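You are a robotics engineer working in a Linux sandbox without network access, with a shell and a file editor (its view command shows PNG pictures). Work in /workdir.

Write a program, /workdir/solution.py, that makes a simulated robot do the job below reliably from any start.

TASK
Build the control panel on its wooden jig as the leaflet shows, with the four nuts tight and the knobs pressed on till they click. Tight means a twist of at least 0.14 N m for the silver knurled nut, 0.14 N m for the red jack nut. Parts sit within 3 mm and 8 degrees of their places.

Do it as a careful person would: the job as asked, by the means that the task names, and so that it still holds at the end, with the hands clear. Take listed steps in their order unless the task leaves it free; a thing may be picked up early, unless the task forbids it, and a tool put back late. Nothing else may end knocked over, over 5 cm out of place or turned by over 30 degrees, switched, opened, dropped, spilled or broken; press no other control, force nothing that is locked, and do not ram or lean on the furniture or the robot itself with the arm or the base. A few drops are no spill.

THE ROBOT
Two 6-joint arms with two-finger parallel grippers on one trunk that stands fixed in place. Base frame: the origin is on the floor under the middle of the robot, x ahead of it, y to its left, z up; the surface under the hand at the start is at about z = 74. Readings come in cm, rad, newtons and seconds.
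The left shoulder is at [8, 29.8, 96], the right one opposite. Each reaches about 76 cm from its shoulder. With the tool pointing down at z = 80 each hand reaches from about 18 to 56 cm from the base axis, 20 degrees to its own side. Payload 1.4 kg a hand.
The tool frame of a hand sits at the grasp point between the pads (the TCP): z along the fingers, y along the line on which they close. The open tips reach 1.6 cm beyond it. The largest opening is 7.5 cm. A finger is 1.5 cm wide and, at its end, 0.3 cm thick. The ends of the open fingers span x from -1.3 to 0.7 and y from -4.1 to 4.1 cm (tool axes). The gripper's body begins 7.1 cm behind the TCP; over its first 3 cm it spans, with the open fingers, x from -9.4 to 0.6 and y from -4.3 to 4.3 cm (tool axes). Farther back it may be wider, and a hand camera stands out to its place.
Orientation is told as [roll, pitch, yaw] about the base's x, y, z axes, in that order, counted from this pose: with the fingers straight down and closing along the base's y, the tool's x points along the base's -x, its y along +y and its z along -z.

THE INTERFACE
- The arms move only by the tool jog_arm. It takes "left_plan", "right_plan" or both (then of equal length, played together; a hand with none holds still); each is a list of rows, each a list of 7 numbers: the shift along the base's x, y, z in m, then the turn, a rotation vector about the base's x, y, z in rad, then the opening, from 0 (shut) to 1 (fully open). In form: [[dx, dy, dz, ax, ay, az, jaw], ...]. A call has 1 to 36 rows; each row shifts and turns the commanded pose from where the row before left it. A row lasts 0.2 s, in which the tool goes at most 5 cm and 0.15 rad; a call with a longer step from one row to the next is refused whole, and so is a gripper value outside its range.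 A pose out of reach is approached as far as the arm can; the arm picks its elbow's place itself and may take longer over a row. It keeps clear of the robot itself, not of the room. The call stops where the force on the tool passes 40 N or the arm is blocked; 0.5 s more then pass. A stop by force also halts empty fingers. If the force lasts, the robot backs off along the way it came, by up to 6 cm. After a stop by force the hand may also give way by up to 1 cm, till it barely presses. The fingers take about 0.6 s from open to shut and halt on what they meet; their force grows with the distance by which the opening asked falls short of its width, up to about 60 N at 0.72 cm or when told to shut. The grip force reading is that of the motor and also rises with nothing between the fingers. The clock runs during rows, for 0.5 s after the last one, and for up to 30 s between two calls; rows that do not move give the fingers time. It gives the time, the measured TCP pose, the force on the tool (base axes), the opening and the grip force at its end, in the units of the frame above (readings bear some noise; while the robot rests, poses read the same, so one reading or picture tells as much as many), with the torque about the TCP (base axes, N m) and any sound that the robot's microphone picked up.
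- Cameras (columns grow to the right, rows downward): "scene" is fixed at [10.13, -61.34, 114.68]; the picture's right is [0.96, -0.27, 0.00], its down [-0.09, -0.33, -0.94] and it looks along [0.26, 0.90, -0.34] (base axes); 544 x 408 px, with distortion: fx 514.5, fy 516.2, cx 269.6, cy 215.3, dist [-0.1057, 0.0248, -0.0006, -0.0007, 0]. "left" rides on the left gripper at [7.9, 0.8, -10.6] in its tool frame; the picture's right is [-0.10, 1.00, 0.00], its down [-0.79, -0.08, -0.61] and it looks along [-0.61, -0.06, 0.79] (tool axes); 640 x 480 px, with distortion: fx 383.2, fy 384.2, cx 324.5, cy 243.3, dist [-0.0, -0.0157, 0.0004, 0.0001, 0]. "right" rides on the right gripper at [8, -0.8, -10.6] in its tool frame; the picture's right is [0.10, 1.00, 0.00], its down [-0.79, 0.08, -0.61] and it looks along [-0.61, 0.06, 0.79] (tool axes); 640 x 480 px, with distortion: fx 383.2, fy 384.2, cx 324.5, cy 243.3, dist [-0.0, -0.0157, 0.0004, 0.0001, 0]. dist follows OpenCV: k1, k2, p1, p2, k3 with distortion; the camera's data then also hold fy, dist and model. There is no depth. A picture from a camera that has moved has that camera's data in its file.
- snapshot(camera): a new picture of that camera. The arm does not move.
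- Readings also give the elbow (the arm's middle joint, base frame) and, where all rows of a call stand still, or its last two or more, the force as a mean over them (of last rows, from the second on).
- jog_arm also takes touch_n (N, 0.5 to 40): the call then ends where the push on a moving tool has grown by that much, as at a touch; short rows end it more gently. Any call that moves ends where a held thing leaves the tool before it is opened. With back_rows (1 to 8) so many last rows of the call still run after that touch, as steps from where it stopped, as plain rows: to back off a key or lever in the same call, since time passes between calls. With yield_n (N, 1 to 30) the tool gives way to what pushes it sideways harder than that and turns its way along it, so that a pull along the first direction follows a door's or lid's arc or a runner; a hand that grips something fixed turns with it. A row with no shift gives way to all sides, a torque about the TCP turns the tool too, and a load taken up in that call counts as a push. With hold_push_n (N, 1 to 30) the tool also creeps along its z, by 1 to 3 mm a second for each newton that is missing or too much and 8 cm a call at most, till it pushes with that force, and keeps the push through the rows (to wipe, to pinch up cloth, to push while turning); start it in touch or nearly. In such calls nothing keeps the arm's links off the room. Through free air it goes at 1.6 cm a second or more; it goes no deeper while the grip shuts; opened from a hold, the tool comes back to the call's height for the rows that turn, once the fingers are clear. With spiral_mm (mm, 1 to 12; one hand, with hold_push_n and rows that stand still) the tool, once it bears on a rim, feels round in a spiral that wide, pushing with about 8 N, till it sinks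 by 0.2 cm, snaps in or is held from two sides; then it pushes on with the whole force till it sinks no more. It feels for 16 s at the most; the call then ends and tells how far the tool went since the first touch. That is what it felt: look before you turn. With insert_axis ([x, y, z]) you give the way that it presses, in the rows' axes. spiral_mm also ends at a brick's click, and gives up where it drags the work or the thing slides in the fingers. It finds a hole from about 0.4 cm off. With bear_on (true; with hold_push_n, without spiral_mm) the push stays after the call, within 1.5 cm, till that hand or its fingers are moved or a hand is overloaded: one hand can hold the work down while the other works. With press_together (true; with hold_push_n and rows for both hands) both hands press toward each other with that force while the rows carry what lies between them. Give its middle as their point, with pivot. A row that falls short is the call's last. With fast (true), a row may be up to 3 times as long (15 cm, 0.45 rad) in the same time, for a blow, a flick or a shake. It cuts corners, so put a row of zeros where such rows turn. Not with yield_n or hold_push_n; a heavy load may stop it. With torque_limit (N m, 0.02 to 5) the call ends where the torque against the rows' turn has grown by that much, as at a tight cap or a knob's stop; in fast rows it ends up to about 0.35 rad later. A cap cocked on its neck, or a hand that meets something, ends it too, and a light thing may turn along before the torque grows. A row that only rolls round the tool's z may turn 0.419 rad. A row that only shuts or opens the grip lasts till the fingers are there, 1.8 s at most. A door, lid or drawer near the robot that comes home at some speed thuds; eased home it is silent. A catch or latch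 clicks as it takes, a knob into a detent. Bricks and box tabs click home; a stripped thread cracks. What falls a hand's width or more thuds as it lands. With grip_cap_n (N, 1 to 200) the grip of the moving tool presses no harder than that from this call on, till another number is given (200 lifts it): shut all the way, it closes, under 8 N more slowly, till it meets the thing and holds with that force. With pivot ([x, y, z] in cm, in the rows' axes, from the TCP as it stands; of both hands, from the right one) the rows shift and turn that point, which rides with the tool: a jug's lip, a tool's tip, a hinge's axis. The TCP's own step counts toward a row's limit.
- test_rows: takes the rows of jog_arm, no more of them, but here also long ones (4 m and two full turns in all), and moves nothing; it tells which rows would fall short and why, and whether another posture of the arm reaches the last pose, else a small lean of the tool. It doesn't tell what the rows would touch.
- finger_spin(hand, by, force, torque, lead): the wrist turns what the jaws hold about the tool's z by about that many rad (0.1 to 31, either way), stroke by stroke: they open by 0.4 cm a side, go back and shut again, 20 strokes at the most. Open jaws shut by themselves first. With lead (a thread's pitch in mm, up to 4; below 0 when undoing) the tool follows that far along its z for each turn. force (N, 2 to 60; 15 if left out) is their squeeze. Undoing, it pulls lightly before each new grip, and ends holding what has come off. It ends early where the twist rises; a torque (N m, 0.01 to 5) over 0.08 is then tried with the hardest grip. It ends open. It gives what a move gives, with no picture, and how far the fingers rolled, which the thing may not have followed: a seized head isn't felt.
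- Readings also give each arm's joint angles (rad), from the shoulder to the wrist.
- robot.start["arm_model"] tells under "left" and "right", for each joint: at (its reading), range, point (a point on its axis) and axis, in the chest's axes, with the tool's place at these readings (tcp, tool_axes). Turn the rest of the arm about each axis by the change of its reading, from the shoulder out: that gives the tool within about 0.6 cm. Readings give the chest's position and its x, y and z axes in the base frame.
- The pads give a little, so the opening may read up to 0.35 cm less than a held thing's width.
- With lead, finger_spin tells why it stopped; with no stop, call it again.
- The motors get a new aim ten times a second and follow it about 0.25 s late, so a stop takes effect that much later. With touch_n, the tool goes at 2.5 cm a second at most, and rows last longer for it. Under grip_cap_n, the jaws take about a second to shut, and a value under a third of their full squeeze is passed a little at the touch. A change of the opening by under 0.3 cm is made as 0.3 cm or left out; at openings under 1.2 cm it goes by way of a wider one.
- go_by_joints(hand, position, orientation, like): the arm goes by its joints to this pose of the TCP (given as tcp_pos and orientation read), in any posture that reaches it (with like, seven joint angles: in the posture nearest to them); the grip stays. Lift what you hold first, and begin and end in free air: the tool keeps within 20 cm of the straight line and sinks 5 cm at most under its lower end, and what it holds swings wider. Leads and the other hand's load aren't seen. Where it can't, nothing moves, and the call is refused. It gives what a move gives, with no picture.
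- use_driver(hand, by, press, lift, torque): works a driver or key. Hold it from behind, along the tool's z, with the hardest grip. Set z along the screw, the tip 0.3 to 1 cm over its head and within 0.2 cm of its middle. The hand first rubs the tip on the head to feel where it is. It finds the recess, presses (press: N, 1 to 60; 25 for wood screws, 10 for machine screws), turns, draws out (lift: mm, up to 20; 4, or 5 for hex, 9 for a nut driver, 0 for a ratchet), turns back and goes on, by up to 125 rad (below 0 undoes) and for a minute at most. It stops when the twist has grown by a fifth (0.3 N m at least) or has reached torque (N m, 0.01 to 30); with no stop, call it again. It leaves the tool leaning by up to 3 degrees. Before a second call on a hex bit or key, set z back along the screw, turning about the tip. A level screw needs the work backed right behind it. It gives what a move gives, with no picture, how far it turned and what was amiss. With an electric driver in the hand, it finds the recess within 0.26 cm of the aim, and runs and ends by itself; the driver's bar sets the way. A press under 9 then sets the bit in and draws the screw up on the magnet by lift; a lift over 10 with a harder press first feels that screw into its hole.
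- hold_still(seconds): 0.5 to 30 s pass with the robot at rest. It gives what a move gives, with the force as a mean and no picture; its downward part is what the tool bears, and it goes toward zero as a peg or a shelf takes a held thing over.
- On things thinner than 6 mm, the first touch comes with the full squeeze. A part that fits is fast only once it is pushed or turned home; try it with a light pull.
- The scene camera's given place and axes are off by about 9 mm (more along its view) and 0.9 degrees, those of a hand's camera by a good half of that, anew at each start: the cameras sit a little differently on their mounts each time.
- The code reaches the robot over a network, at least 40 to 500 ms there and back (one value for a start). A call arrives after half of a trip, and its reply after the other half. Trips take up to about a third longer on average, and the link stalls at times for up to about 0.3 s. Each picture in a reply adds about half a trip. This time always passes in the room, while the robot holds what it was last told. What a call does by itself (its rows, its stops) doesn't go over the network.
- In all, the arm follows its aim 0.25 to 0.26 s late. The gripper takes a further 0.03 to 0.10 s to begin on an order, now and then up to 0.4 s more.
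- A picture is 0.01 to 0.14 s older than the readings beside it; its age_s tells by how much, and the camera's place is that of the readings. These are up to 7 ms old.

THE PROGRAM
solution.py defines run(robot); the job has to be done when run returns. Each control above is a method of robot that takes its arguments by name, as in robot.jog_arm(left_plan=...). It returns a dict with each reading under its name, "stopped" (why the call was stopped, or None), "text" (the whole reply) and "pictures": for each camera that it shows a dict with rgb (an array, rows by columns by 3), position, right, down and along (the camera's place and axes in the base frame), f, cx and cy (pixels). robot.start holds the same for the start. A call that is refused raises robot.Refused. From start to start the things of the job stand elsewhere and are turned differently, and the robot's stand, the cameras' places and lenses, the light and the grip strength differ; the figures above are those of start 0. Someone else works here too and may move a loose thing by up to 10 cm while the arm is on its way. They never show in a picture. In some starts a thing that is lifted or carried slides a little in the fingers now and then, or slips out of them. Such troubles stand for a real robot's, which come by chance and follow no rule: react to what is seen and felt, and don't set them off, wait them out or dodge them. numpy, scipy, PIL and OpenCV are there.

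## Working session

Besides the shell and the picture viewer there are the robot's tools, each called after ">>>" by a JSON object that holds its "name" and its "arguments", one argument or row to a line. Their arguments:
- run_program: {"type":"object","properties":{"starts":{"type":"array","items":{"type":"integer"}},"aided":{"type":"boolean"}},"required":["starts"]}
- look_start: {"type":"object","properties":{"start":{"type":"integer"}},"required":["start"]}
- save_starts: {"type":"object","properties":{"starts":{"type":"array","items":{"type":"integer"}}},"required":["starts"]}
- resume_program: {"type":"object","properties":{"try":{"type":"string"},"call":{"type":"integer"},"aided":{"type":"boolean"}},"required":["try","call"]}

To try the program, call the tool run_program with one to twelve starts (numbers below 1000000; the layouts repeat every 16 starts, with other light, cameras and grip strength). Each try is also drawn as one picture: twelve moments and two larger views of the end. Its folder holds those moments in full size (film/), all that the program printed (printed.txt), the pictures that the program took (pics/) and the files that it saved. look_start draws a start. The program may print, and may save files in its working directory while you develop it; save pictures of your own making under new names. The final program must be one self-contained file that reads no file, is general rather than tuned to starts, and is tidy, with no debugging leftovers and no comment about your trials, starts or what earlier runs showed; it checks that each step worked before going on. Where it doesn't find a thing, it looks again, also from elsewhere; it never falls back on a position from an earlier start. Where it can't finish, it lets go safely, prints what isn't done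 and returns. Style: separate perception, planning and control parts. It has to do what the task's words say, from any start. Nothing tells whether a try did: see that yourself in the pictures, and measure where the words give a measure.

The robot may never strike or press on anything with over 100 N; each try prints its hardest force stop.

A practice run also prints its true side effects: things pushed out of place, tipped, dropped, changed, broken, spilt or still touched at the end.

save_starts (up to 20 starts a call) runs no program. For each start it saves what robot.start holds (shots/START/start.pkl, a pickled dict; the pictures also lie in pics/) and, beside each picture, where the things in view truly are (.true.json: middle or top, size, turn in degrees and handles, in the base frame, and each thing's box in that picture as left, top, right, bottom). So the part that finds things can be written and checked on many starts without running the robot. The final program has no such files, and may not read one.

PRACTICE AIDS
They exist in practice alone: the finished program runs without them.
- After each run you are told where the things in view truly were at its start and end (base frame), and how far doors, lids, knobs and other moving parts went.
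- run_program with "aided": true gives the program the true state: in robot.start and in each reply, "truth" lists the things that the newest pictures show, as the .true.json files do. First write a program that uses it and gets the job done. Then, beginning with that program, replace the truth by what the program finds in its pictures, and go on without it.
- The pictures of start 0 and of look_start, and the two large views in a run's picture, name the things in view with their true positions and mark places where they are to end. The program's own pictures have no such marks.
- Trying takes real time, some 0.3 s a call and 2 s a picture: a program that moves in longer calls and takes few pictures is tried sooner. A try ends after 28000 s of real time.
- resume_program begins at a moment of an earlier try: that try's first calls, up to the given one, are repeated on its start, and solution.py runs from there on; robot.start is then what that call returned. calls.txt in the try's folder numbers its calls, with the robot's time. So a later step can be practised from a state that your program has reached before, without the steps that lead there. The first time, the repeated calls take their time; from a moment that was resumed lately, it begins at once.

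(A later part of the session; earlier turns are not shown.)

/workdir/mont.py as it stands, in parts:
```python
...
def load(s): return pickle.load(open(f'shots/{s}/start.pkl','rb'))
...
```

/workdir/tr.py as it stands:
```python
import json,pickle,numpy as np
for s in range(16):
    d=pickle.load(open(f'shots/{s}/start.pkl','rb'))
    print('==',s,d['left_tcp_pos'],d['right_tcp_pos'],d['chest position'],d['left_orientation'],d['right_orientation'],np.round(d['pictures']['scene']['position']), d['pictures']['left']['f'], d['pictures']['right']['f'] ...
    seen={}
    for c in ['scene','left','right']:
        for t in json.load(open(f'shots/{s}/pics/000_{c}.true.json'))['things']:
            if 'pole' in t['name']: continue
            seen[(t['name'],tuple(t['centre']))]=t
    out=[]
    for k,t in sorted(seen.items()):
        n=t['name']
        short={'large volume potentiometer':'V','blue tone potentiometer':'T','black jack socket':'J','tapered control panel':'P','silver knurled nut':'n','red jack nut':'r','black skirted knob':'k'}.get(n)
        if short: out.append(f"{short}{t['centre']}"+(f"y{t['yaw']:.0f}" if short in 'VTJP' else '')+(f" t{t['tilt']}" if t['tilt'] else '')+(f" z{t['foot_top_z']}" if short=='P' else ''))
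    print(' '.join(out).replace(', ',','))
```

View /workdir/runs/002_start1/pics/000_left.png

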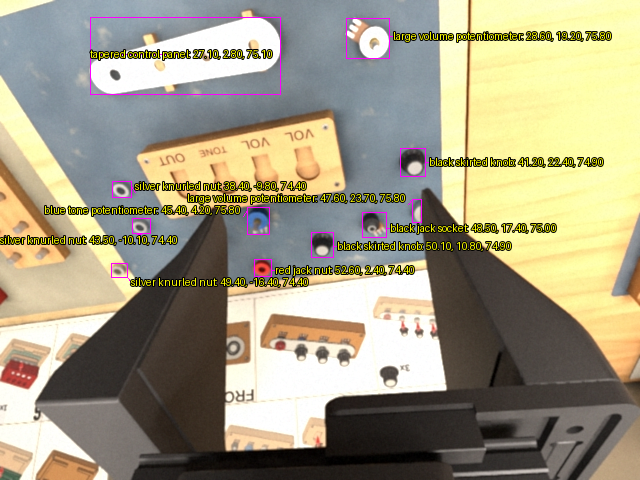

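```bash
cd /workdir; ls -R runs | head -20; python3 -c "
import json
for s in range(16):
  for c in ['scene','left','right']:
    for t in json.load(open(f'shots/{s}/pics/000_{c}.true.json'))['things']:
        print(t['name'], sorted(t.keys()))
" | sort | uniq -c
```

```text
runs:
002_start1

runs/002_start1:
pics

runs/002_start1/pics:
000_left.json
000_left.png
000_right.json
000_right.png
000_scene.json
000_scene.png
     42 black jack socket ['box', 'centre', 'foot_top_z', 'name', 'size', 'tilt', 'yaw']
      6 black jack socket ['centre', 'foot_top_z', 'name', 'size', 'tilt', 'yaw']
    112 black skirted knob ['box', 'centre', 'foot_top_z', 'name', 'size', 'tilt', 'yaw']
     26 black skirted knob ['centre', 'foot_top_z', 'name', 'size', 'tilt', 'yaw']
     40 blue tone potentiometer ['box', 'centre', 'foot_top_z', 'name', 'size', 'tilt', 'yaw']
      8 blue tone potentiometer ['centre', 'foot_top_z', 'name', 'size', 'tilt', 'yaw']
      6 green pickup base ['box', 'centre', 'foot_top_z', 'name', 'size', 'tilt', 'yaw']
      6 green pickup base ['centre', 'foot_top_z', 'name', 'size', 'tilt', 'yaw']
     10 grey bar magnet ['box', 'centre', 'foot_top_z', 'name', 'size', 'tilt', 'yaw']
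     14 grey bar magnet ['centre', 'foot_top_z', 'name', 'size', 'tilt', 'yaw']
     76 large volume potentiometer ['box', 'centre', 'foot_top_z', 'name', 'size', 'tilt', 'yaw']
     20 large volume potentiometer ['centre', 'foot_top_z', 'name', 'size', 'tilt', 'yaw']
     33 red jack nut ['box', 'centre', 'foot_top_z', 'name', 'size', 'tilt', 'yaw']
     15 red jack nut ['centre', 'foot_top_z', 'name', 'size', 'tilt', 'yaw']
      4 short spreader ['box', 'centre', 'foot_top_z', 'name', 'size', 'tilt', 'yaw']
      2 short spreader ['centre', 'foot_top_z', 'name', 'size', 'tilt', 'yaw']
    112 silver knurled nut ['box', 'centre', 'foot_top_z', 'name', 'size', 'tilt', 'yaw']
     29 silver knurled nut ['centre', 'foot_top_z', 'name', 'size', 'tilt', 'yaw']
     85 steel pole piece ['box', 'centre', 'foot_top_z', 'name', 'size', 'tilt', 'yaw']
     68 steel pole piece ['centre', 'foot_top_z', 'name', 'size', 'tilt', 'yaw']
     39 tapered control panel ['box', 'centre', 'foot_top_z', 'name', 'size', 'tilt', 'yaw']
      9 tapered control panel ['centre', 'foot_top_z', 'name', 'size', 'tilt', 'yaw']
      2 wide neck block ['box', 'centre', 'foot_top_z', 'name', 'size', 'tilt', 'yaw']
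      1 wide neck block ['centre', 'foot_top_z', 'name', 'size', 'tilt', 'yaw']
      1 wound coil ['box', 'centre', 'foot_top_z', 'name', 'size', 'tilt', 'yaw']
      2 wound coil ['centre', 'foot_top_z', 'name', 'size', 'tilt', 'yaw']
```

```bash
cd /workdir; cat > solution.py <<'E'
import numpy as np, pickle, os, sys, time
from scipy.spatial.transform import Rotation as Rot
LOG=[]
def rec(tag,r):
    d={k:v for k,v in r.items() if k!='pictures'}
    d['pictures']=r.get('pictures',{})
    LOG.append((tag,d)); 
    print(tag, r.get('time'), r.get('left_tcp_pos'), r.get('left_orientation'), r.get('left_contact_force'), r.get('left_opening'), r.get('left_finger_force'), r['stopped'], list(r.get('pictures',{})))
    return r
def run(robot):
    print(os.getcwd(), os.listdir('.'), os.path.exists('/workdir/tr.py'), os.cpu_count(), [m for m in dir(robot) if not m.startswith('_')])
    t0=time.time()
    rec('start',robot.start)
    def mv(d,a=(0,0,0),jaw=1,n=None,**k):
        d=np.array(d,float)/100; a=np.array(a,float)
        n=n or int(max(1,np.ceil(np.linalg.norm(d)/0.02),np.ceil(np.linalg.norm(a)/0.1)))
        r=robot.jog_arm(left_plan=[list(d/n)+list(a/n)+[jaw]]*n,**k)
        return rec(f'mv {np.round(d*100,2)} {a} {jaw}',r)
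    r=mv([0,0,0]); print(r['text']); print(r.keys())
    r=rec('snap',robot.snapshot(camera='left')); print(r['text'])
    mv([8,-8,-10]); rec('snap',robot.snapshot(camera='left'))
    mv([0,0,0]); mv([0,0,0])
    for i in range(5): mv([0.1,0,0])
    for i in range(8): mv([-0.1,0,0])
    for i in range(5): mv([0,0.1,0])
    for i in range(8): mv([0,-0.1,0])
    for i in range(5): mv([0,0,0.1])
    for i in range(8): mv([0,0,-0.1])
    mv([0,0,-8]); rec('snap',robot.snapshot(camera='left'))
    for j in [0.6,0.3,0.15,0.0,1]:
        mv([0,0,0],jaw=j); rec('snap',robot.snapshot(camera='left'))
    mv([0,-5,0]); rec('snap',robot.snapshot(camera='left'))
    mv([0,0,0],[0,0,0.8]); rec('snap',robot.snapshot(camera='left'))
    mv([0,0,0],[0,0,-1.6]); rec('snap',robot.snapshot(camera='left'))
    mv([0,0,0],[0,0,0.8]); 
    mv([5,0,0]); rec('snap',robot.snapshot(camera='left'))
    mv([0,14,0]); rec('snap',robot.snapshot(camera='left'))
    mv([-14,3,0]); rec('snap',robot.snapshot(camera='left'))
    mv([0,-14,0]); rec('snap',robot.snapshot(camera='left'))
    mv([0,0,10]);
    print(robot.test_rows(left_plan=[[0.3,0,-0.1,0,0,0,1]]))
    print('real',time.time()-t0)
    pickle.dump(LOG,open('log.pkl','wb'))
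E
```

```text
(no output)
```

>>> {"name": "run_program", "arguments": {
  "starts": [1],
  "aided": true
}}

```text
start 1: the program ran to its end; ended at 72 s after 74 calls; force stops 0; side effects: none; picture: runs/003_start1/film.png
truly, at the start (base frame, cm): large volume potentiometer middle [28.6, 19.2, 75.8], turned -40.0 degrees; large volume potentiometer middle [47.6, 23.7, 75.8], turned 153.0 degrees; blue tone potentiometer middle [45.4, 4.2, 75.8], turned 82.0 degrees; black jack socket middle [48.5, 17.4, 75.0], turned 115.0 degrees; tapered control panel middle [27.1, 2.8, 75.1], turned -91.0 degrees; silver knurled nut middle [38.4, -9.8, 74.4], turned -130.0 degrees; silver knurled nut middle [43.5, -10.1, 74.4], turned 166.0 degrees; silver knurled nut middle [49.4, -16.4, 74.4], turned 10.0 degrees; red jack nut middle [52.6, 2.4, 74.4], turned 45.0 degrees; black skirted knob middle [47.2, -2.0, 74.9], turned 159.0 degrees; black skirted knob middle [41.2, 22.4, 74.9], turned -114.0 degrees; black skirted knob middle [50.1, 10.8, 74.9], turned 34.0 degrees; green pickup base middle [26.3, -40.5, 76.2], turned -90.0 degrees; grey bar magnet middle [27.5, -56.5, 74.4], turned -90.0 degrees; grey bar magnet middle [32.5, -56.5, 74.4], turned -90.0 degrees; steel pole piece middle [32.0, -27.0, 75.8], turned -90.0 degrees
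truly, at the end (base frame, cm): large volume potentiometer middle [28.6, 19.2, 75.8], turned -40.0 degrees; large volume potentiometer middle [47.6, 23.7, 75.8], turned 153.0 degrees; blue tone potentiometer middle [45.4, 4.2, 75.8], turned 82.0 degrees; tapered control panel middle [27.1, 2.8, 75.1], turned -91.0 degrees; silver knurled nut middle [38.4, -9.8, 74.4], turned -130.0 degrees; silver knurled nut middle [43.5, -10.1, 74.4], turned 166.0 degrees; silver knurled nut middle [49.4, -16.4, 74.4], turned 10.0 degrees; red jack nut middle [52.6, 2.4, 74.4], turned 45.0 degrees; black skirted knob middle [47.2, -2.0, 74.9], turned 159.0 degrees; black skirted knob middle [41.2, 22.4, 74.9], turned -114.0 degrees; black skirted knob middle [50.1, 10.8, 74.9], turned 34.0 degrees; green pickup base middle [26.3, -40.5, 76.2], turned -90.0 degrees; grey bar magnet middle [27.5, -56.5, 74.4], turned -90.0 degrees; grey bar magnet middle [32.5, -56.5, 74.4], turned -90.0 degrees; steel pole piece middle [32.0, -27.0, 75.8], turned -90.0 degrees; steel pole piece middle [36.0, -27.0, 75.8], turned -90.0 degrees
nt 4 at its end (1 is at the shoulder); short by 12.5 cm and 0.0 rad; no clear posture reaches the last pose from here; it does with the tool turned by [0.0, -0.524, 0.0] rad about the base axes)', 'truth': [{'name': 'large volume potentiometer', 'centre': [28.6, 19.2, 75.8], 'size': [2.4, 3.5, 3.6], 'yaw': -40.0, 'tilt': 0, 'foot_top_z': [74.0, 77.6]}, {'name': 'large volume potentiometer', 'centre': [47.6, 23.7, 75.8], 'size': [2.4, 3.5, 3.6], 'yaw': 153.0, 'tilt': 0, 'foot_top_z': [74.0, 77.6]}, {'name': 'blue tone potentiometer', 'centre': [45.4, 4.2, 75.8], 'size': [2.4, 3.5, 3.6], 'yaw': 82.0, 'tilt': 0, 'foot_top_z': [74.0, 77.6]}, {'name': 'black jack socket',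 'centre': [48.5, 17.4, 75.0], 'size': [2.0, 3.3, 2.1], 'yaw': 115.0, 'tilt': 0, 'foot_top_z': [74.0, 76.1]}, {'name': 'tapered control panel', 'centre': [27.1, 2.8, 75.1], 'size': [17.7, 4.1, 0.2], 'yaw': -91.0, 'tilt': 0, 'foot_top_z': [75.0, 75.2]}, {'name': 'silver knurled nut', 'centre': [38.4, -9.8, 74.4], 'size': [1.8, 1.7, 0.8], 'yaw': -130.0, 'tilt': 0, 'foot_top_z': [74.0, 74.8]}, {'name': 'silver knurled nut', 'centre': [43.5, -10.1, 74.4], 'size': [1.8, 1.7, 0.8], 'yaw': 166.0, 'tilt': 0, 'foot_top_z': [74.0, 74.8]}, {'name': 'silver knurled nut', 'centre': [49.4, -16.4, 74.4], 'size': [1.8, 1.7, 0.8], 'yaw': 10.0, 'tilt': 0, 'foot_top_z': [74.0, 74.8]}, {'name': 'red jack nut', 'centre': [52.6, 2.4, 74.4], 'size': [2.2, 2.1, 0.8], 'yaw': 45.0, 'tilt': 0, 'foot_top_z': [74.0, 74.8]}, {'name': 'black skirted knob', 'centre': [47.2, -2.0, 74.9], 'size': [2.7, 2.7, 1.8], 'yaw': 159.0, 'tilt': 0, 'foot_top_z': [74.0, 75.8]}, {'name': 'black skirted knob', 'centre': [41.2, 22.4, 74.9], 'size': [2.7, 2.7, 1.8], 'yaw': -114.0, 'tilt': 0, 'foot_top_z': [74.0, 75.8]}, {'name': 'black skirted knob', 'centre': [50.1, 10.8, 74.9], 'size': [2.7, 2.7, 1.8], 'yaw': 34.0, 'tilt': 0, 'foot_top_z': [74.0, 75.8]}, {'name': 'green pickup base', 'centre': [26.3, -40.5, 76.2], 'size': [10.8, 5.6, 2.4], 'yaw': -90.0, 'tilt': 0, 'foot_top_z': [75.0, 77.3]}, {'name': 'grey bar magnet', 'centre': [27.5, -56.5, 74.4], 'size': [7.2, 1.2, 0.8], 'yaw': -90.0, 'tilt': 0, 'foot_top_z': [74.0, 74.8]}, {'name': 'grey bar magnet', 'centre': [32.5, -56.5, 74.4], 'size': [7.2, 1.2, 0.8], 'yaw': -90.0, 'tilt': 0, 'foot_top_z': [74.0, 74.8]}, {'name': 'steel pole piece', 'centre': [32.0, -27.0, 75.8], 'size': [1.0, 1.0, 2.1], 'yaw': -90.0, 'tilt': 0, 'foot_top_z': [74.8, 76.9]}], 'pictures': {}}
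real 22.481444597244263
```

```bash
cd /workdir; ls runs/003_start1 runs/003_start1/* ; cut -c1-330 runs/003_start1/printed.txt; head -5 runs/003_start1/calls.txt | cut -c1-300
```

```text
runs/003_start1/calls.txt
runs/003_start1/film.png
runs/003_start1/log.pkl
runs/003_start1/printed.txt
runs/003_start1/solution.py

runs/003_start1:
calls.txt
film
film.png
log.pkl
pics
printed.txt
solution.py

runs/003_start1/film:
00_0s.png
01_6s.png
02_11s.png
03_22s.png
04_27s.png
05_33s.png
06_38s.png
07_44s.png
08_50s.png
09_64s.png
10_70s.png
11_72s.png

runs/003_start1/pics:
000_left.json
000_left.png
000_right.json
000_right.png
000_scene.json
000_scene.png
002_left.json
002_left.png
004_left.json
004_left.png
054_left.json
054_left.png
057_left.json
057_left.png
059_left.json
059_left.png
061_left.json
061_left.png
063_left.json
063_left.png
066_left.json
066_left.png
068_left.json
068_left.png
070_left.json
070_left.png
073_left.json
073_left.png
076_left.json
076_left.png
079_left.json
079_left.png
081_left.json
081_left.png
084_left.json
084_left.png
/workdir/runs/003_start1 ['.link', 'solution.py', 'printed.txt', 'pics'] True 2 ['Refused', 'start']
start 0.0 [29.69, 15.31, 101.23] [-0.003, -0.001, 0.0] [-0.7, 0.9, -0.3] 7.49 0.2 None ['scene', 'right', 'left']
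mv [0. 0. 0.] [0. 0. 0.] 1 0.8 [29.69, 15.29, 101.23] [-0.005, -0.001, 0.0] [1.0, 0.1, -0.5] 7.49 0.0 None []
time: 0.8
left_tcp_pos: [29.69, 15.29, 101.23]
left_orientation: [-0.005, -0.001, 0.0]
left_contact_force: [1.0, 0.1, -0.5]
left_mean force: [0.35, -0.13, 0.31]
left_wrist_torque: [0.01, 0.02, -0.02]
left_opening: 7.49
left_finger_force: 0.0
left_joint angles: [0.48, 0.176, 0.0, 1.504, 1.457, 1.567, 0.48]
left_elbow: [11.92, 26.89, 122.0]
right_tcp_pos: [28.0, -43.09, 96.1]
right_orientation: [-0.009, 0.002, -0.002]
right_contact_force: [-0.2, 1.1, -0.2]
right_mean force: [0.15, -0.06, -0.52]
right_wrist_torque: [0.01, 0.03, 0.04]
right_opening: 7.49
right_finger_force: 0.0
right_joint angles: [-0.456, 0.087, 0.0, 1.81, 1.243, 1.58, -0.454]
right_elbow: [9.89, -31.9, 122.31]
left joints allow a turn about the tool's z of: [2.618, -1.571]
chest position: [-0.02, 0.0, 96.01]
chest axes: [[1.0, 0.0, 0.0], [0.0, 1.0, 0.0], [0.0, 0.0, 1.0]]
dict_keys(['stopped', 'text', 'time', 'left_tcp_pos', 'left_orientation', 'left_contact_force', 'left_mean force', 'left_wrist_torque', 'left_opening', 'left_finger_force', 'left_joint angles', 'left_elbow', 'right_tcp_pos', 'right_orientation', 'right_contact_force', 'right_mean force', 'right_wrist_torque', 'right_opening', 'r
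snap None None None None None None None ['left']
taken
mv [  8.  -8. -10.] [0. 0. 0.] 1 3.4 [37.76, 7.27, 91.4] [-0.005, 0.001, -0.002] [-1.8, 1.3, 0.1] 7.49 0.0 None []
snap None None None None None None None ['left']
mv [0. 0. 0.] [0. 0. 0.] 1 4.6 [37.78, 7.28, 91.36] [-0.005, 0.001, -0.002] [-0.6, 0.7, -0.1] 7.49 0.0 None []
mv [0. 0. 0.] [0. 0. 0.] 1 5.5 [37.78, 7.27, 91.36] [-0.005, 0.001, -0.002] [-1.9, 0.2, -0.9] 7.49 0.0 None []
mv [0.1 0.  0. ] [0. 0. 0.] 1 6.4 [37.78, 7.27, 91.36] [-0.005, 0.001, -0.002] [-1.4, 0.9, -0.7] 7.49 0.0 None []
mv [0.1 0.  0. ] [0. 0. 0.] 1 7.3 [37.86, 7.3, 91.36] [-0.005, 0.001, 0.0] [-2.2, 1.7, -0.3] 7.49 0.1 None []
mv [0.1 0.  0. ] [0. 0. 0.] 1 8.2 [37.99, 7.35, 91.27] [-0.005, 0.001, 0.002] [-1.8, 1.1, -0.4] 7.49 0.1 None []
mv [0.1 0.  0. ] [0. 0. 0.] 1 9.1 [38.13, 7.29, 91.33] [-0.007, -0.004, 0.001] [-1.0, 0.7, 0.8] 7.49 0.1 None []
mv [0.1 0.  0. ] [0. 0. 0.] 1 10.0 [38.24, 7.21, 91.27] [-0.007, -0.004, 0.001] [-1.5, 0.3, -1.3] 7.49 0.2 None []
mv [-0.1  0.   0. ] [0. 0. 0.] 1 10.9 [38.19, 7.21, 91.23] [-0.007, -0.002, 0.0] [0.1, 0.4, 0.9] 7.49 0.0 None []
mv [-0.1  0.   0. ] [0. 0. 0.] 1 11.8 [37.97, 7.3, 91.2] [-0.003, 0.002, 0.0] [1.9, -0.7, 0.5] 7.49 0.0 None []
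mv [-0.1  0.   0. ] [0. 0. 0.] 1 12.7 [37.85, 7.37, 91.13] [-0.003, 0.003, 0.0] [1.0, -0.8, 0.7] 7.49 0.2 None []
mv [-0.1  0.   0. ] [0. 0. 0.] 1 13.6 [37.8, 7.39, 91.18] [-0.003, 0.003, 0.0] [1.3, -1.5, 1.0] 7.49 0.1 None []
mv [-0.1  0.   0. ] [0. 0. 0.] 1 14.5 [37.72, 7.33, 91.22] [-0.003, 0.002, -0.002] [1.6, -0.7, 0.2] 7.49 0.0 None []
mv [-0.1  0.   0. ] [0. 0. 0.] 1 15.4 [37.56, 7.35, 91.16] [-0.003, 0.003, -0.002] [1.2, -0.7, -0.3] 7.49 0.1 None []
mv [-0.1  0.   0. ] [0. 0. 0.] 1 16.3 [37.51, 7.4, 91.2] [-0.003, 0.003, -0.002] [1.2, -0.5, 0.0] 7.49 0.0 None []
mv [-0.1  0.   0. ] [0. 0. 0.] 1 17.2 [37.4, 7.38, 91.15] [-0.003, 0.003, -0.002] [1.6, -0.1, -0.2] 7.49 0.0 None []
mv [0.  0.1 0. ] [0. 0. 0.] 1 18.1 [37.33, 7.42, 91.19] [-0.003, 0.003, -0.002] [1.9, -0.9, -0.8] 7.49 0.0 None []
mv [0.  0.1 0. ] [0. 0. 0.] 1 18.9 [37.3, 7.55, 91.17] [-0.003, 0.003, 0.0] [1.2, -1.1, 0.5] 7.49 0.1 None []
mv [0.  0.1 0. ] [0. 0. 0.] 1 20.0 [37.43, 7.65, 91.21] [-0.005, 0.0, 0.002] [2.5, -2.5, 0.5] 7.49 0.1 None []
mv [0.  0.1 0. ] [0. 0. 0.] 1 20.9 [37.41, 7.68, 91.24] [-0.005, 0.002, 0.002] [1.9, -1.8, 0.6] 7.49 0.1 None []
mv [0.  0.1 0. ] [0. 0. 0.] 1 21.8 [37.39, 7.8, 91.25] [-0.003, 0.002, 0.002] [2.4, -1.3, 0.5] 7.49 0.1 None []
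mv [ 0.  -0.1  0. ] [0. 0. 0.] 1 22.6 [37.35, 7.78, 91.2] [-0.003, 0.002, 0.002] [0.7, -1.2, -0.6] 7.49 0.0 None []
mv [ 0.  -0.1  0. ] [0. 0. 0.] 1 23.5 [37.38, 7.66, 91.26] [-0.005, 0.0, 0.0] [0.6, -0.2, 0.1] 7.49 0.3 None []
mv [ 0.  -0.1  0. ] [0. 0. 0.] 1 24.5 [37.44, 7.54, 91.33] [-0.007, -0.002, -0.002] [-0.6, 1.5, -0.4] 7.49 0.1 None []
mv [ 0.  -0.1  0. ] [0. 0. 0.] 1 25.4 [37.42, 7.45, 91.38] [-0.007, -0.003, -0.002] [-1.7, 1.4, 0.1] 7.49 0.1 None []
mv [ 0.  -0.1  0. ] [0. 0. 0.] 1 26.3 [37.39, 7.41, 91.32] [-0.007, -0.002, -0.002] [-0.6, 0.9, -0.4] 7.49 0.1 None []
mv [ 0.  -0.1  0. ] [0. 0. 0.] 1 27.2 [37.45, 7.28, 91.25] [-0.007, -0.002, -0.004] [-0.8, 0.7, -0.4] 7.49 0.1 None []
mv [ 0.  -0.1  0. ] [0. 0. 0.] 1 28.1 [37.5, 7.14, 91.28] [-0.007, -0.002, -0.004] [-0.8, 2.0, -0.6] 7.49 0.1 None []
mv [ 0.  -0.1  0. ] [0. 0. 0.] 1 29.0 [37.55, 6.96, 91.24] [-0.007, -0.002, -0.002] [-1.2, 1.6, 0.1] 7.49 0.0 None []
mv [0.  0.  0.1] [0. 0. 0.] 1 29.9 [37.53, 6.98, 91.23] [-0.007, -0.002, -0.002] [0.5, -0.6, 0.5] 7.49 0.0 None []
mv [0.  0.  0.1] [0. 0. 0.] 1 30.8 [37.56, 7.0, 91.31] [-0.007, -0.002, -0.002] [-1.3, 0.8, 0.6] 7.49 0.1 None []
mv [0.  0.  0.1] [0. 0. 0.] 1 31.7 [37.54, 6.99, 91.39] [-0.005, -0.002, -0.002] [-1.1, 1.2, -0.4] 7.49 0.0 None []
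mv [0.  0.  0.1] [0. 0. 0.] 1 32.6 [37.49, 7.02, 91.49] [-0.005, 0.0, -0.002] [1.1, 0.2, 0.0] 7.49 0.0 None []
mv [0.  0.  0.1] [0. 0. 0.] 1 33.5 [37.51, 7.01, 91.62] [-0.005, 0.0, -0.002] [-1.0, 0.3, 0.6] 7.49 0.0 None []
mv [ 0.   0.  -0.1] [0. 0. 0.] 1 34.4 [37.45, 7.05, 91.55] [-0.005, 0.002, -0.002] [0.7, -0.5, 0.5] 7.49 0.1 None []
mv [ 0.   0.  -0.1] [0. 0. 0.] 1 35.4 [37.5, 7.01, 91.58] [-0.005, -0.002, -0.002] [1.7, -0.9, 0.5] 7.49 0.1 None []
mv [ 0.   0.  -0.1] [0. 0. 0.] 1 36.3 [37.4, 6.96, 91.45] [-0.005, 0.0, -0.002] [-0.3, 0.5, 0.3] 7.49 0.0 None []
mv [ 0.   0.  -0.1] [0. 0. 0.] 1 37.2 [37.41, 7.04, 91.32] [-0.005, 0.002, -0.002] [1.3, -1.5, -0.4] 7.49 0.0 None []
mv [ 0.   0.  -0.1] [0. 0. 0.] 1 38.1 [37.44, 7.01, 91.29] [-0.005, 0.0, -0.002] [-0.5, 1.0, 0.6] 7.49 0.0 None []
mv [ 0.   0.  -0.1] [0. 0. 0.] 1 39.0 [37.43, 7.06, 91.11] [-0.005, 0.002, 0.0] [0.5, -1.2, 0.2] 7.49 0.0 None []
mv [ 0.   0.  -0.1] [0. 0. 0.] 1 39.9 [37.32, 7.04, 91.01] [-0.003, 0.002, -0.002] [0.2, -0.7, -0.1] 7.49 0.0 None []
mv [ 0.   0.  -0.1] [0. 0. 0.] 1 40.8 [37.34, 7.0, 90.93] [-0.003, 0.002, -0.002] [1.3, -0.2, 0.2] 7.49 0.1 None []
mv [ 0.  0. -8.] [0. 0. 0.] 1 42.3 [37.42, 7.0, 82.98] [-0.006, -0.002, 0.002] [-1.4, 0.7, 0.2] 7.49 0.0 None []
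snap None None None None None None None ['left']
mv [0. 0. 0.] [0. 0. 0.] 0.6 43.7 [37.35, 6.99, 82.95] [-0.006, 0.0, 0.0] [0.7, 0.2, 0.4] 4.51 0.1 None []
snap None None None None None None None ['left']
mv [0. 0. 0.] [0. 0. 0.] 0.3 45.1 [37.33, 6.99, 82.93] [-0.006, 0.0, 0.0] [0.1, 0.1, 0.1] 2.3 0.0 None []
snap None None None None None None None ['left']
mv [0. 0. 0.] [0. 0. 0.] 0.15 46.5 [37.38, 7.03, 82.9] [-0.005, 0.002, 0.002] [0.6, 0.2, -0.5] 1.09 0.0 None []
snap None None None None None None None ['left']
mv [0. 0. 0.] [0. 0. 0.] 0.0 47.9 [37.37, 7.02, 82.89] [-0.005, 0.002, 0.002] [-0.1, -0.2, -0.5] 0.0 38.3 None []
snap None None None None None None None ['left']
mv [0. 0. 0.] [0. 0. 0.] 1 49.5 [37.35, 7.0, 82.89] [-0.005, 0.002, 0.002] [-0.5, -0.3, -0.6] 7.49 0.0 None []
snap None None None None None None None ['left']
mv [ 0. -5.  0.] [0. 0. 0.] 1 51.1 [37.47, 1.91, 82.99] [-0.007, 0.0, -0.002] [-1.0, 2.1, 0.7] 7.49 0.0 None []
snap None None None None None None None ['left']
mv [0. 0. 0.] [0.  0.  0.8] 1 53.8 [37.37, 1.95, 82.92] [-0.003, 0.0, 0.798] [2.2, -1.6, -1.4] 7.49 0.0 None []
snap None None None None None None None ['left']
mv [0. 0. 0.] [ 0.   0.  -1.6] 1 58.0 [37.47, 2.0, 83.01] [0.0, -0.004, -0.794] [1.8, -1.5, -0.8] 7.49 0.1 None []
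snap None None None None None None None ['left']
mv [0. 0. 0.] [0.  0.  0.8] 1 60.5 [37.32, 1.98, 82.84] [-0.002, 0.003, -0.003] [-1.2, 0.7, -0.5] 7.49 0.0 None []
mv [5. 0. 0.] [0. 0. 0.] 1 61.8 [42.47, 2.06, 82.95] [-0.003, -0.002, 0.002] [-2.9, 1.4, -0.1] 7.49 0.1 None []
snap None None None None None None None ['left']
mv [ 0. 14.  0.] [0. 0. 0.] 1 64.4 [42.36, 15.98, 82.83] [0.004, 0.002, 0.003] [3.1, -1.4, 0.0] 7.49 0.0 None []
snap None None None None None None None ['left']
mv [-14.   3.   0.] [0. 0. 0.] 1 67.0 [28.27, 19.07, 82.89] [0.004, 0.002, -0.002] [1.4, -1.1, 0.5] 7.49 0.0 None []
snap None None None None None None None ['left']
mv [  0. -14.   0.] [0. 0. 0.] 1 69.6 [28.53, 5.13, 82.97] [-0.005, -0.002, -0.004] [-0.5, 1.3, -0.2] 7.49 0.0 None []
snap None None None None None None None ['left']
mv [ 0.  0. 10.] [0. 0. 0.] 1 71.6 [28.42, 5.11, 92.84] [-0.002, 0.003, -0.003] [0.2, 0.3, -1.0] 7.49 0.2 None []
{'stopped': None, 'text': 'left hand would fall short: row 1 (row 1: joint 4 at its end (1 is at the shoulder); short by 12.5 cm and 0.0 rad; no clear posture reaches the last pose from here; it does with the tool turned by [0.0, -0.524, 0.0] rad about the base axes)', 'left hand would fall short': 'row 1 (row 1: joint 4 at its 
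real 22.481444597244263
1 0.8 s jog_arm
2 1.0 s snapshot
3 3.4 s jog_arm
4 3.6 s snapshot
5 4.6 s jog_arm
```

```bash
cd /workdir; cat > mm.py <<'E'
import sys,cv2,numpy as np,os
# usage: mm.py out cols scale files...
out,cols,sc=sys.argv[1],int(sys.argv[2]),float(sys.argv[3])
ims=[]
for f in sys.argv[4:]:
    im=cv2.imread(f); im=cv2.resize(im,(int(640*sc),int(480*sc)),interpolation=cv2.INTER_AREA if sc<1 else cv2.INTER_CUBIC)
    cv2.putText(im,os.path.basename(f)[:-4],(5,20),0,0.6,(0,255,255),2); ims.append(im)
while len(ims)%cols: ims.append(ims[0]*0)
cv2.imwrite(out,np.vstack([np.hstack(ims[i:i+cols]) for i in range(0,len(ims),cols)]))
E
cd runs/003_start1/pics; python3 /workdir/mm.py /workdir/v/a.png 3 1 054_left.png 059_left.png 063_left.png 068_left.png 070_left.png 076_left.png 079_left.png 081_left.png 084_left.png
```

```text
(no output)
```

View /workdir/v/a.png

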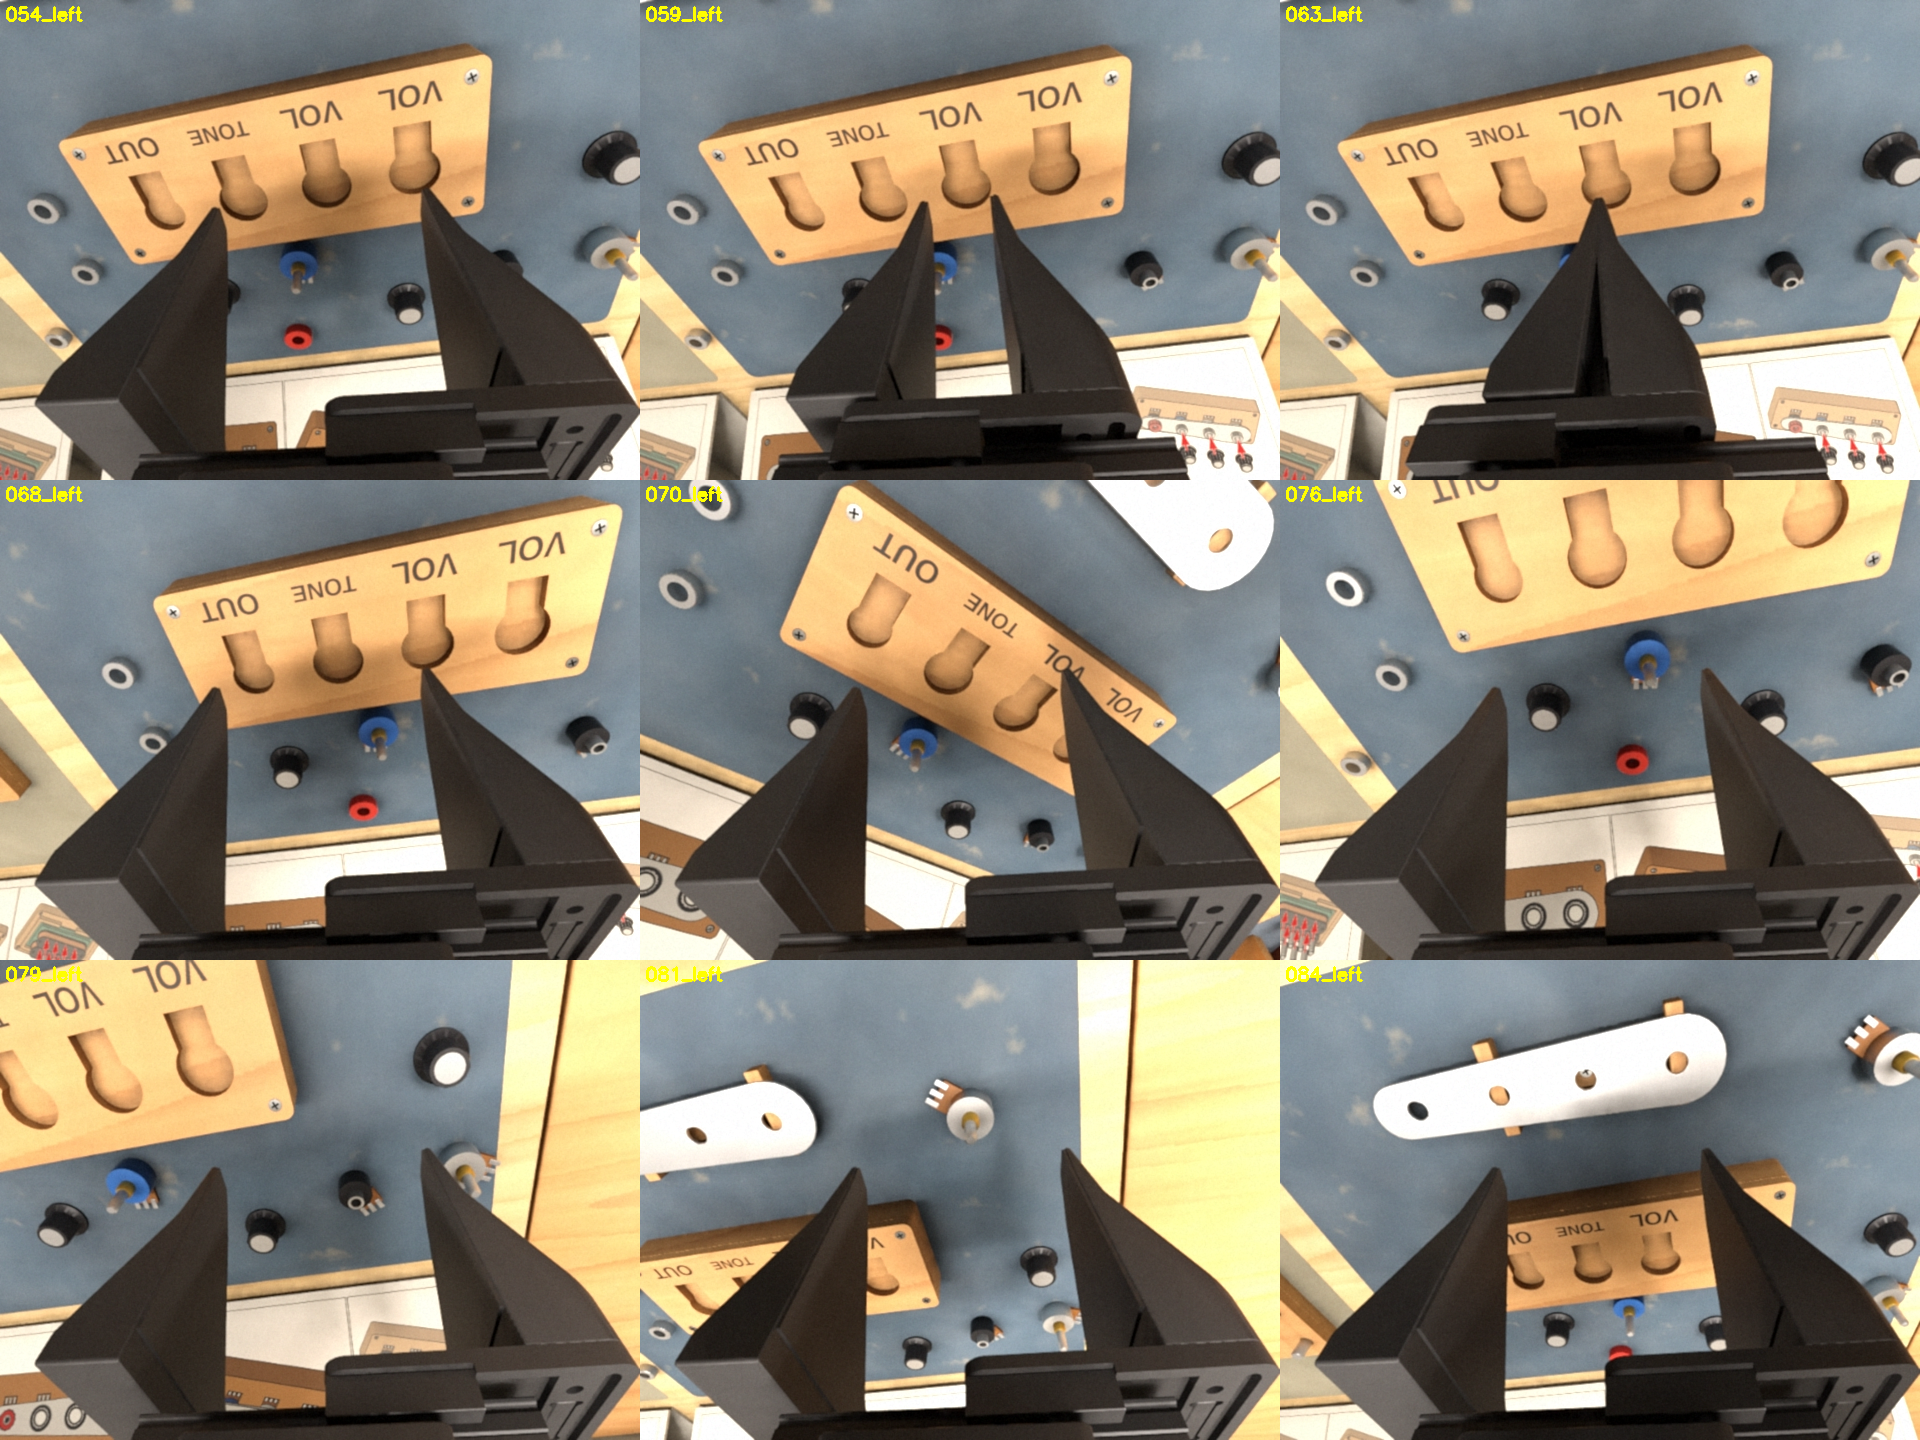

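View /workdir/runs/003_start1/film.png

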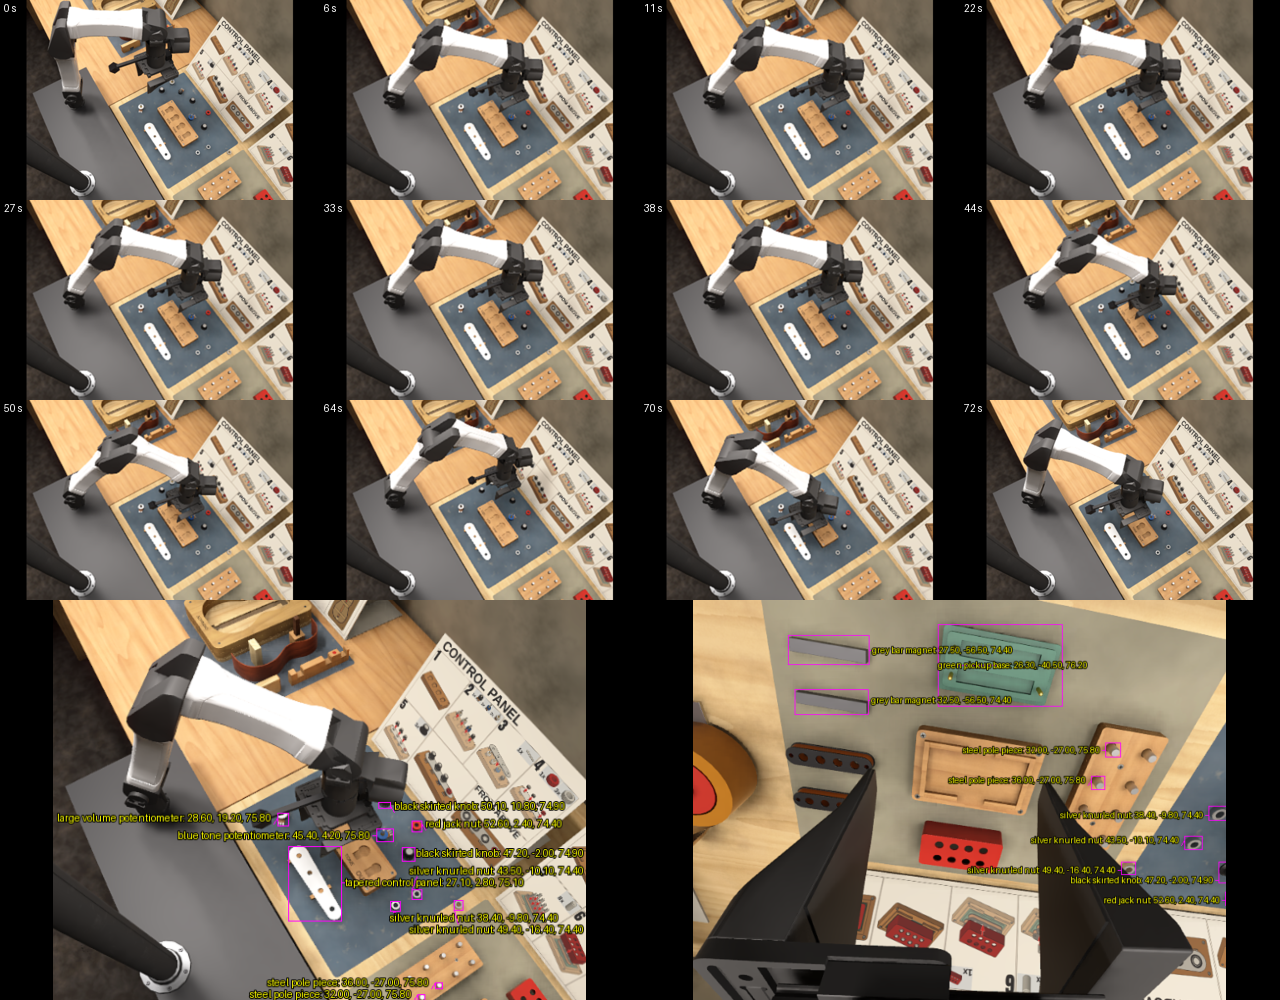

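```bash
cd /workdir; cat > crop.py <<'E'
import sys,cv2,numpy as np,os
# usage: crop.py out cols half zoom  file:x:y ...
out,cols,h,z=sys.argv[1],int(sys.argv[2]),int(sys.argv[3]),float(sys.argv[4])
ims=[]
for a in sys.argv[5:]:
    f,x,y=a.split(':'); x=int(x);y=int(y)
    im=cv2.imread(f); im=cv2.copyMakeBorder(im,h,h,h,h,0)[y:y+2*h,x:x+2*h]
    im=cv2.resize(im,None,fx=z,fy=z,interpolation=cv2.INTER_CUBIC)
    cv2.putText(im,f"{os.path.basename(f)[:-4]} {x},{y}",(5,15),0,0.5,(0,255,255),1); ims.append(im)
while len(ims)%cols: ims.append(ims[0]*0)
cv2.imwrite(out,np.vstack([np.hstack(ims[i:i+cols]) for i in range(0,len(ims),cols)]))
E
cd runs/003_start1/pics; python3 /workdir/crop.py /workdir/v/a.png 4 45 5 081_left.png:322:152 079_left.png:133:228 079_left.png:358:230 076_left.png:590:190 079_left.png:442:98 076_left.png:66:108 076_left.png:353:283 076_left.png:368:188 076_left.png:318:60 076_left.png:212:80 084_left.png:600:90 054_left.png:610:255
```

```text
(no output)
```

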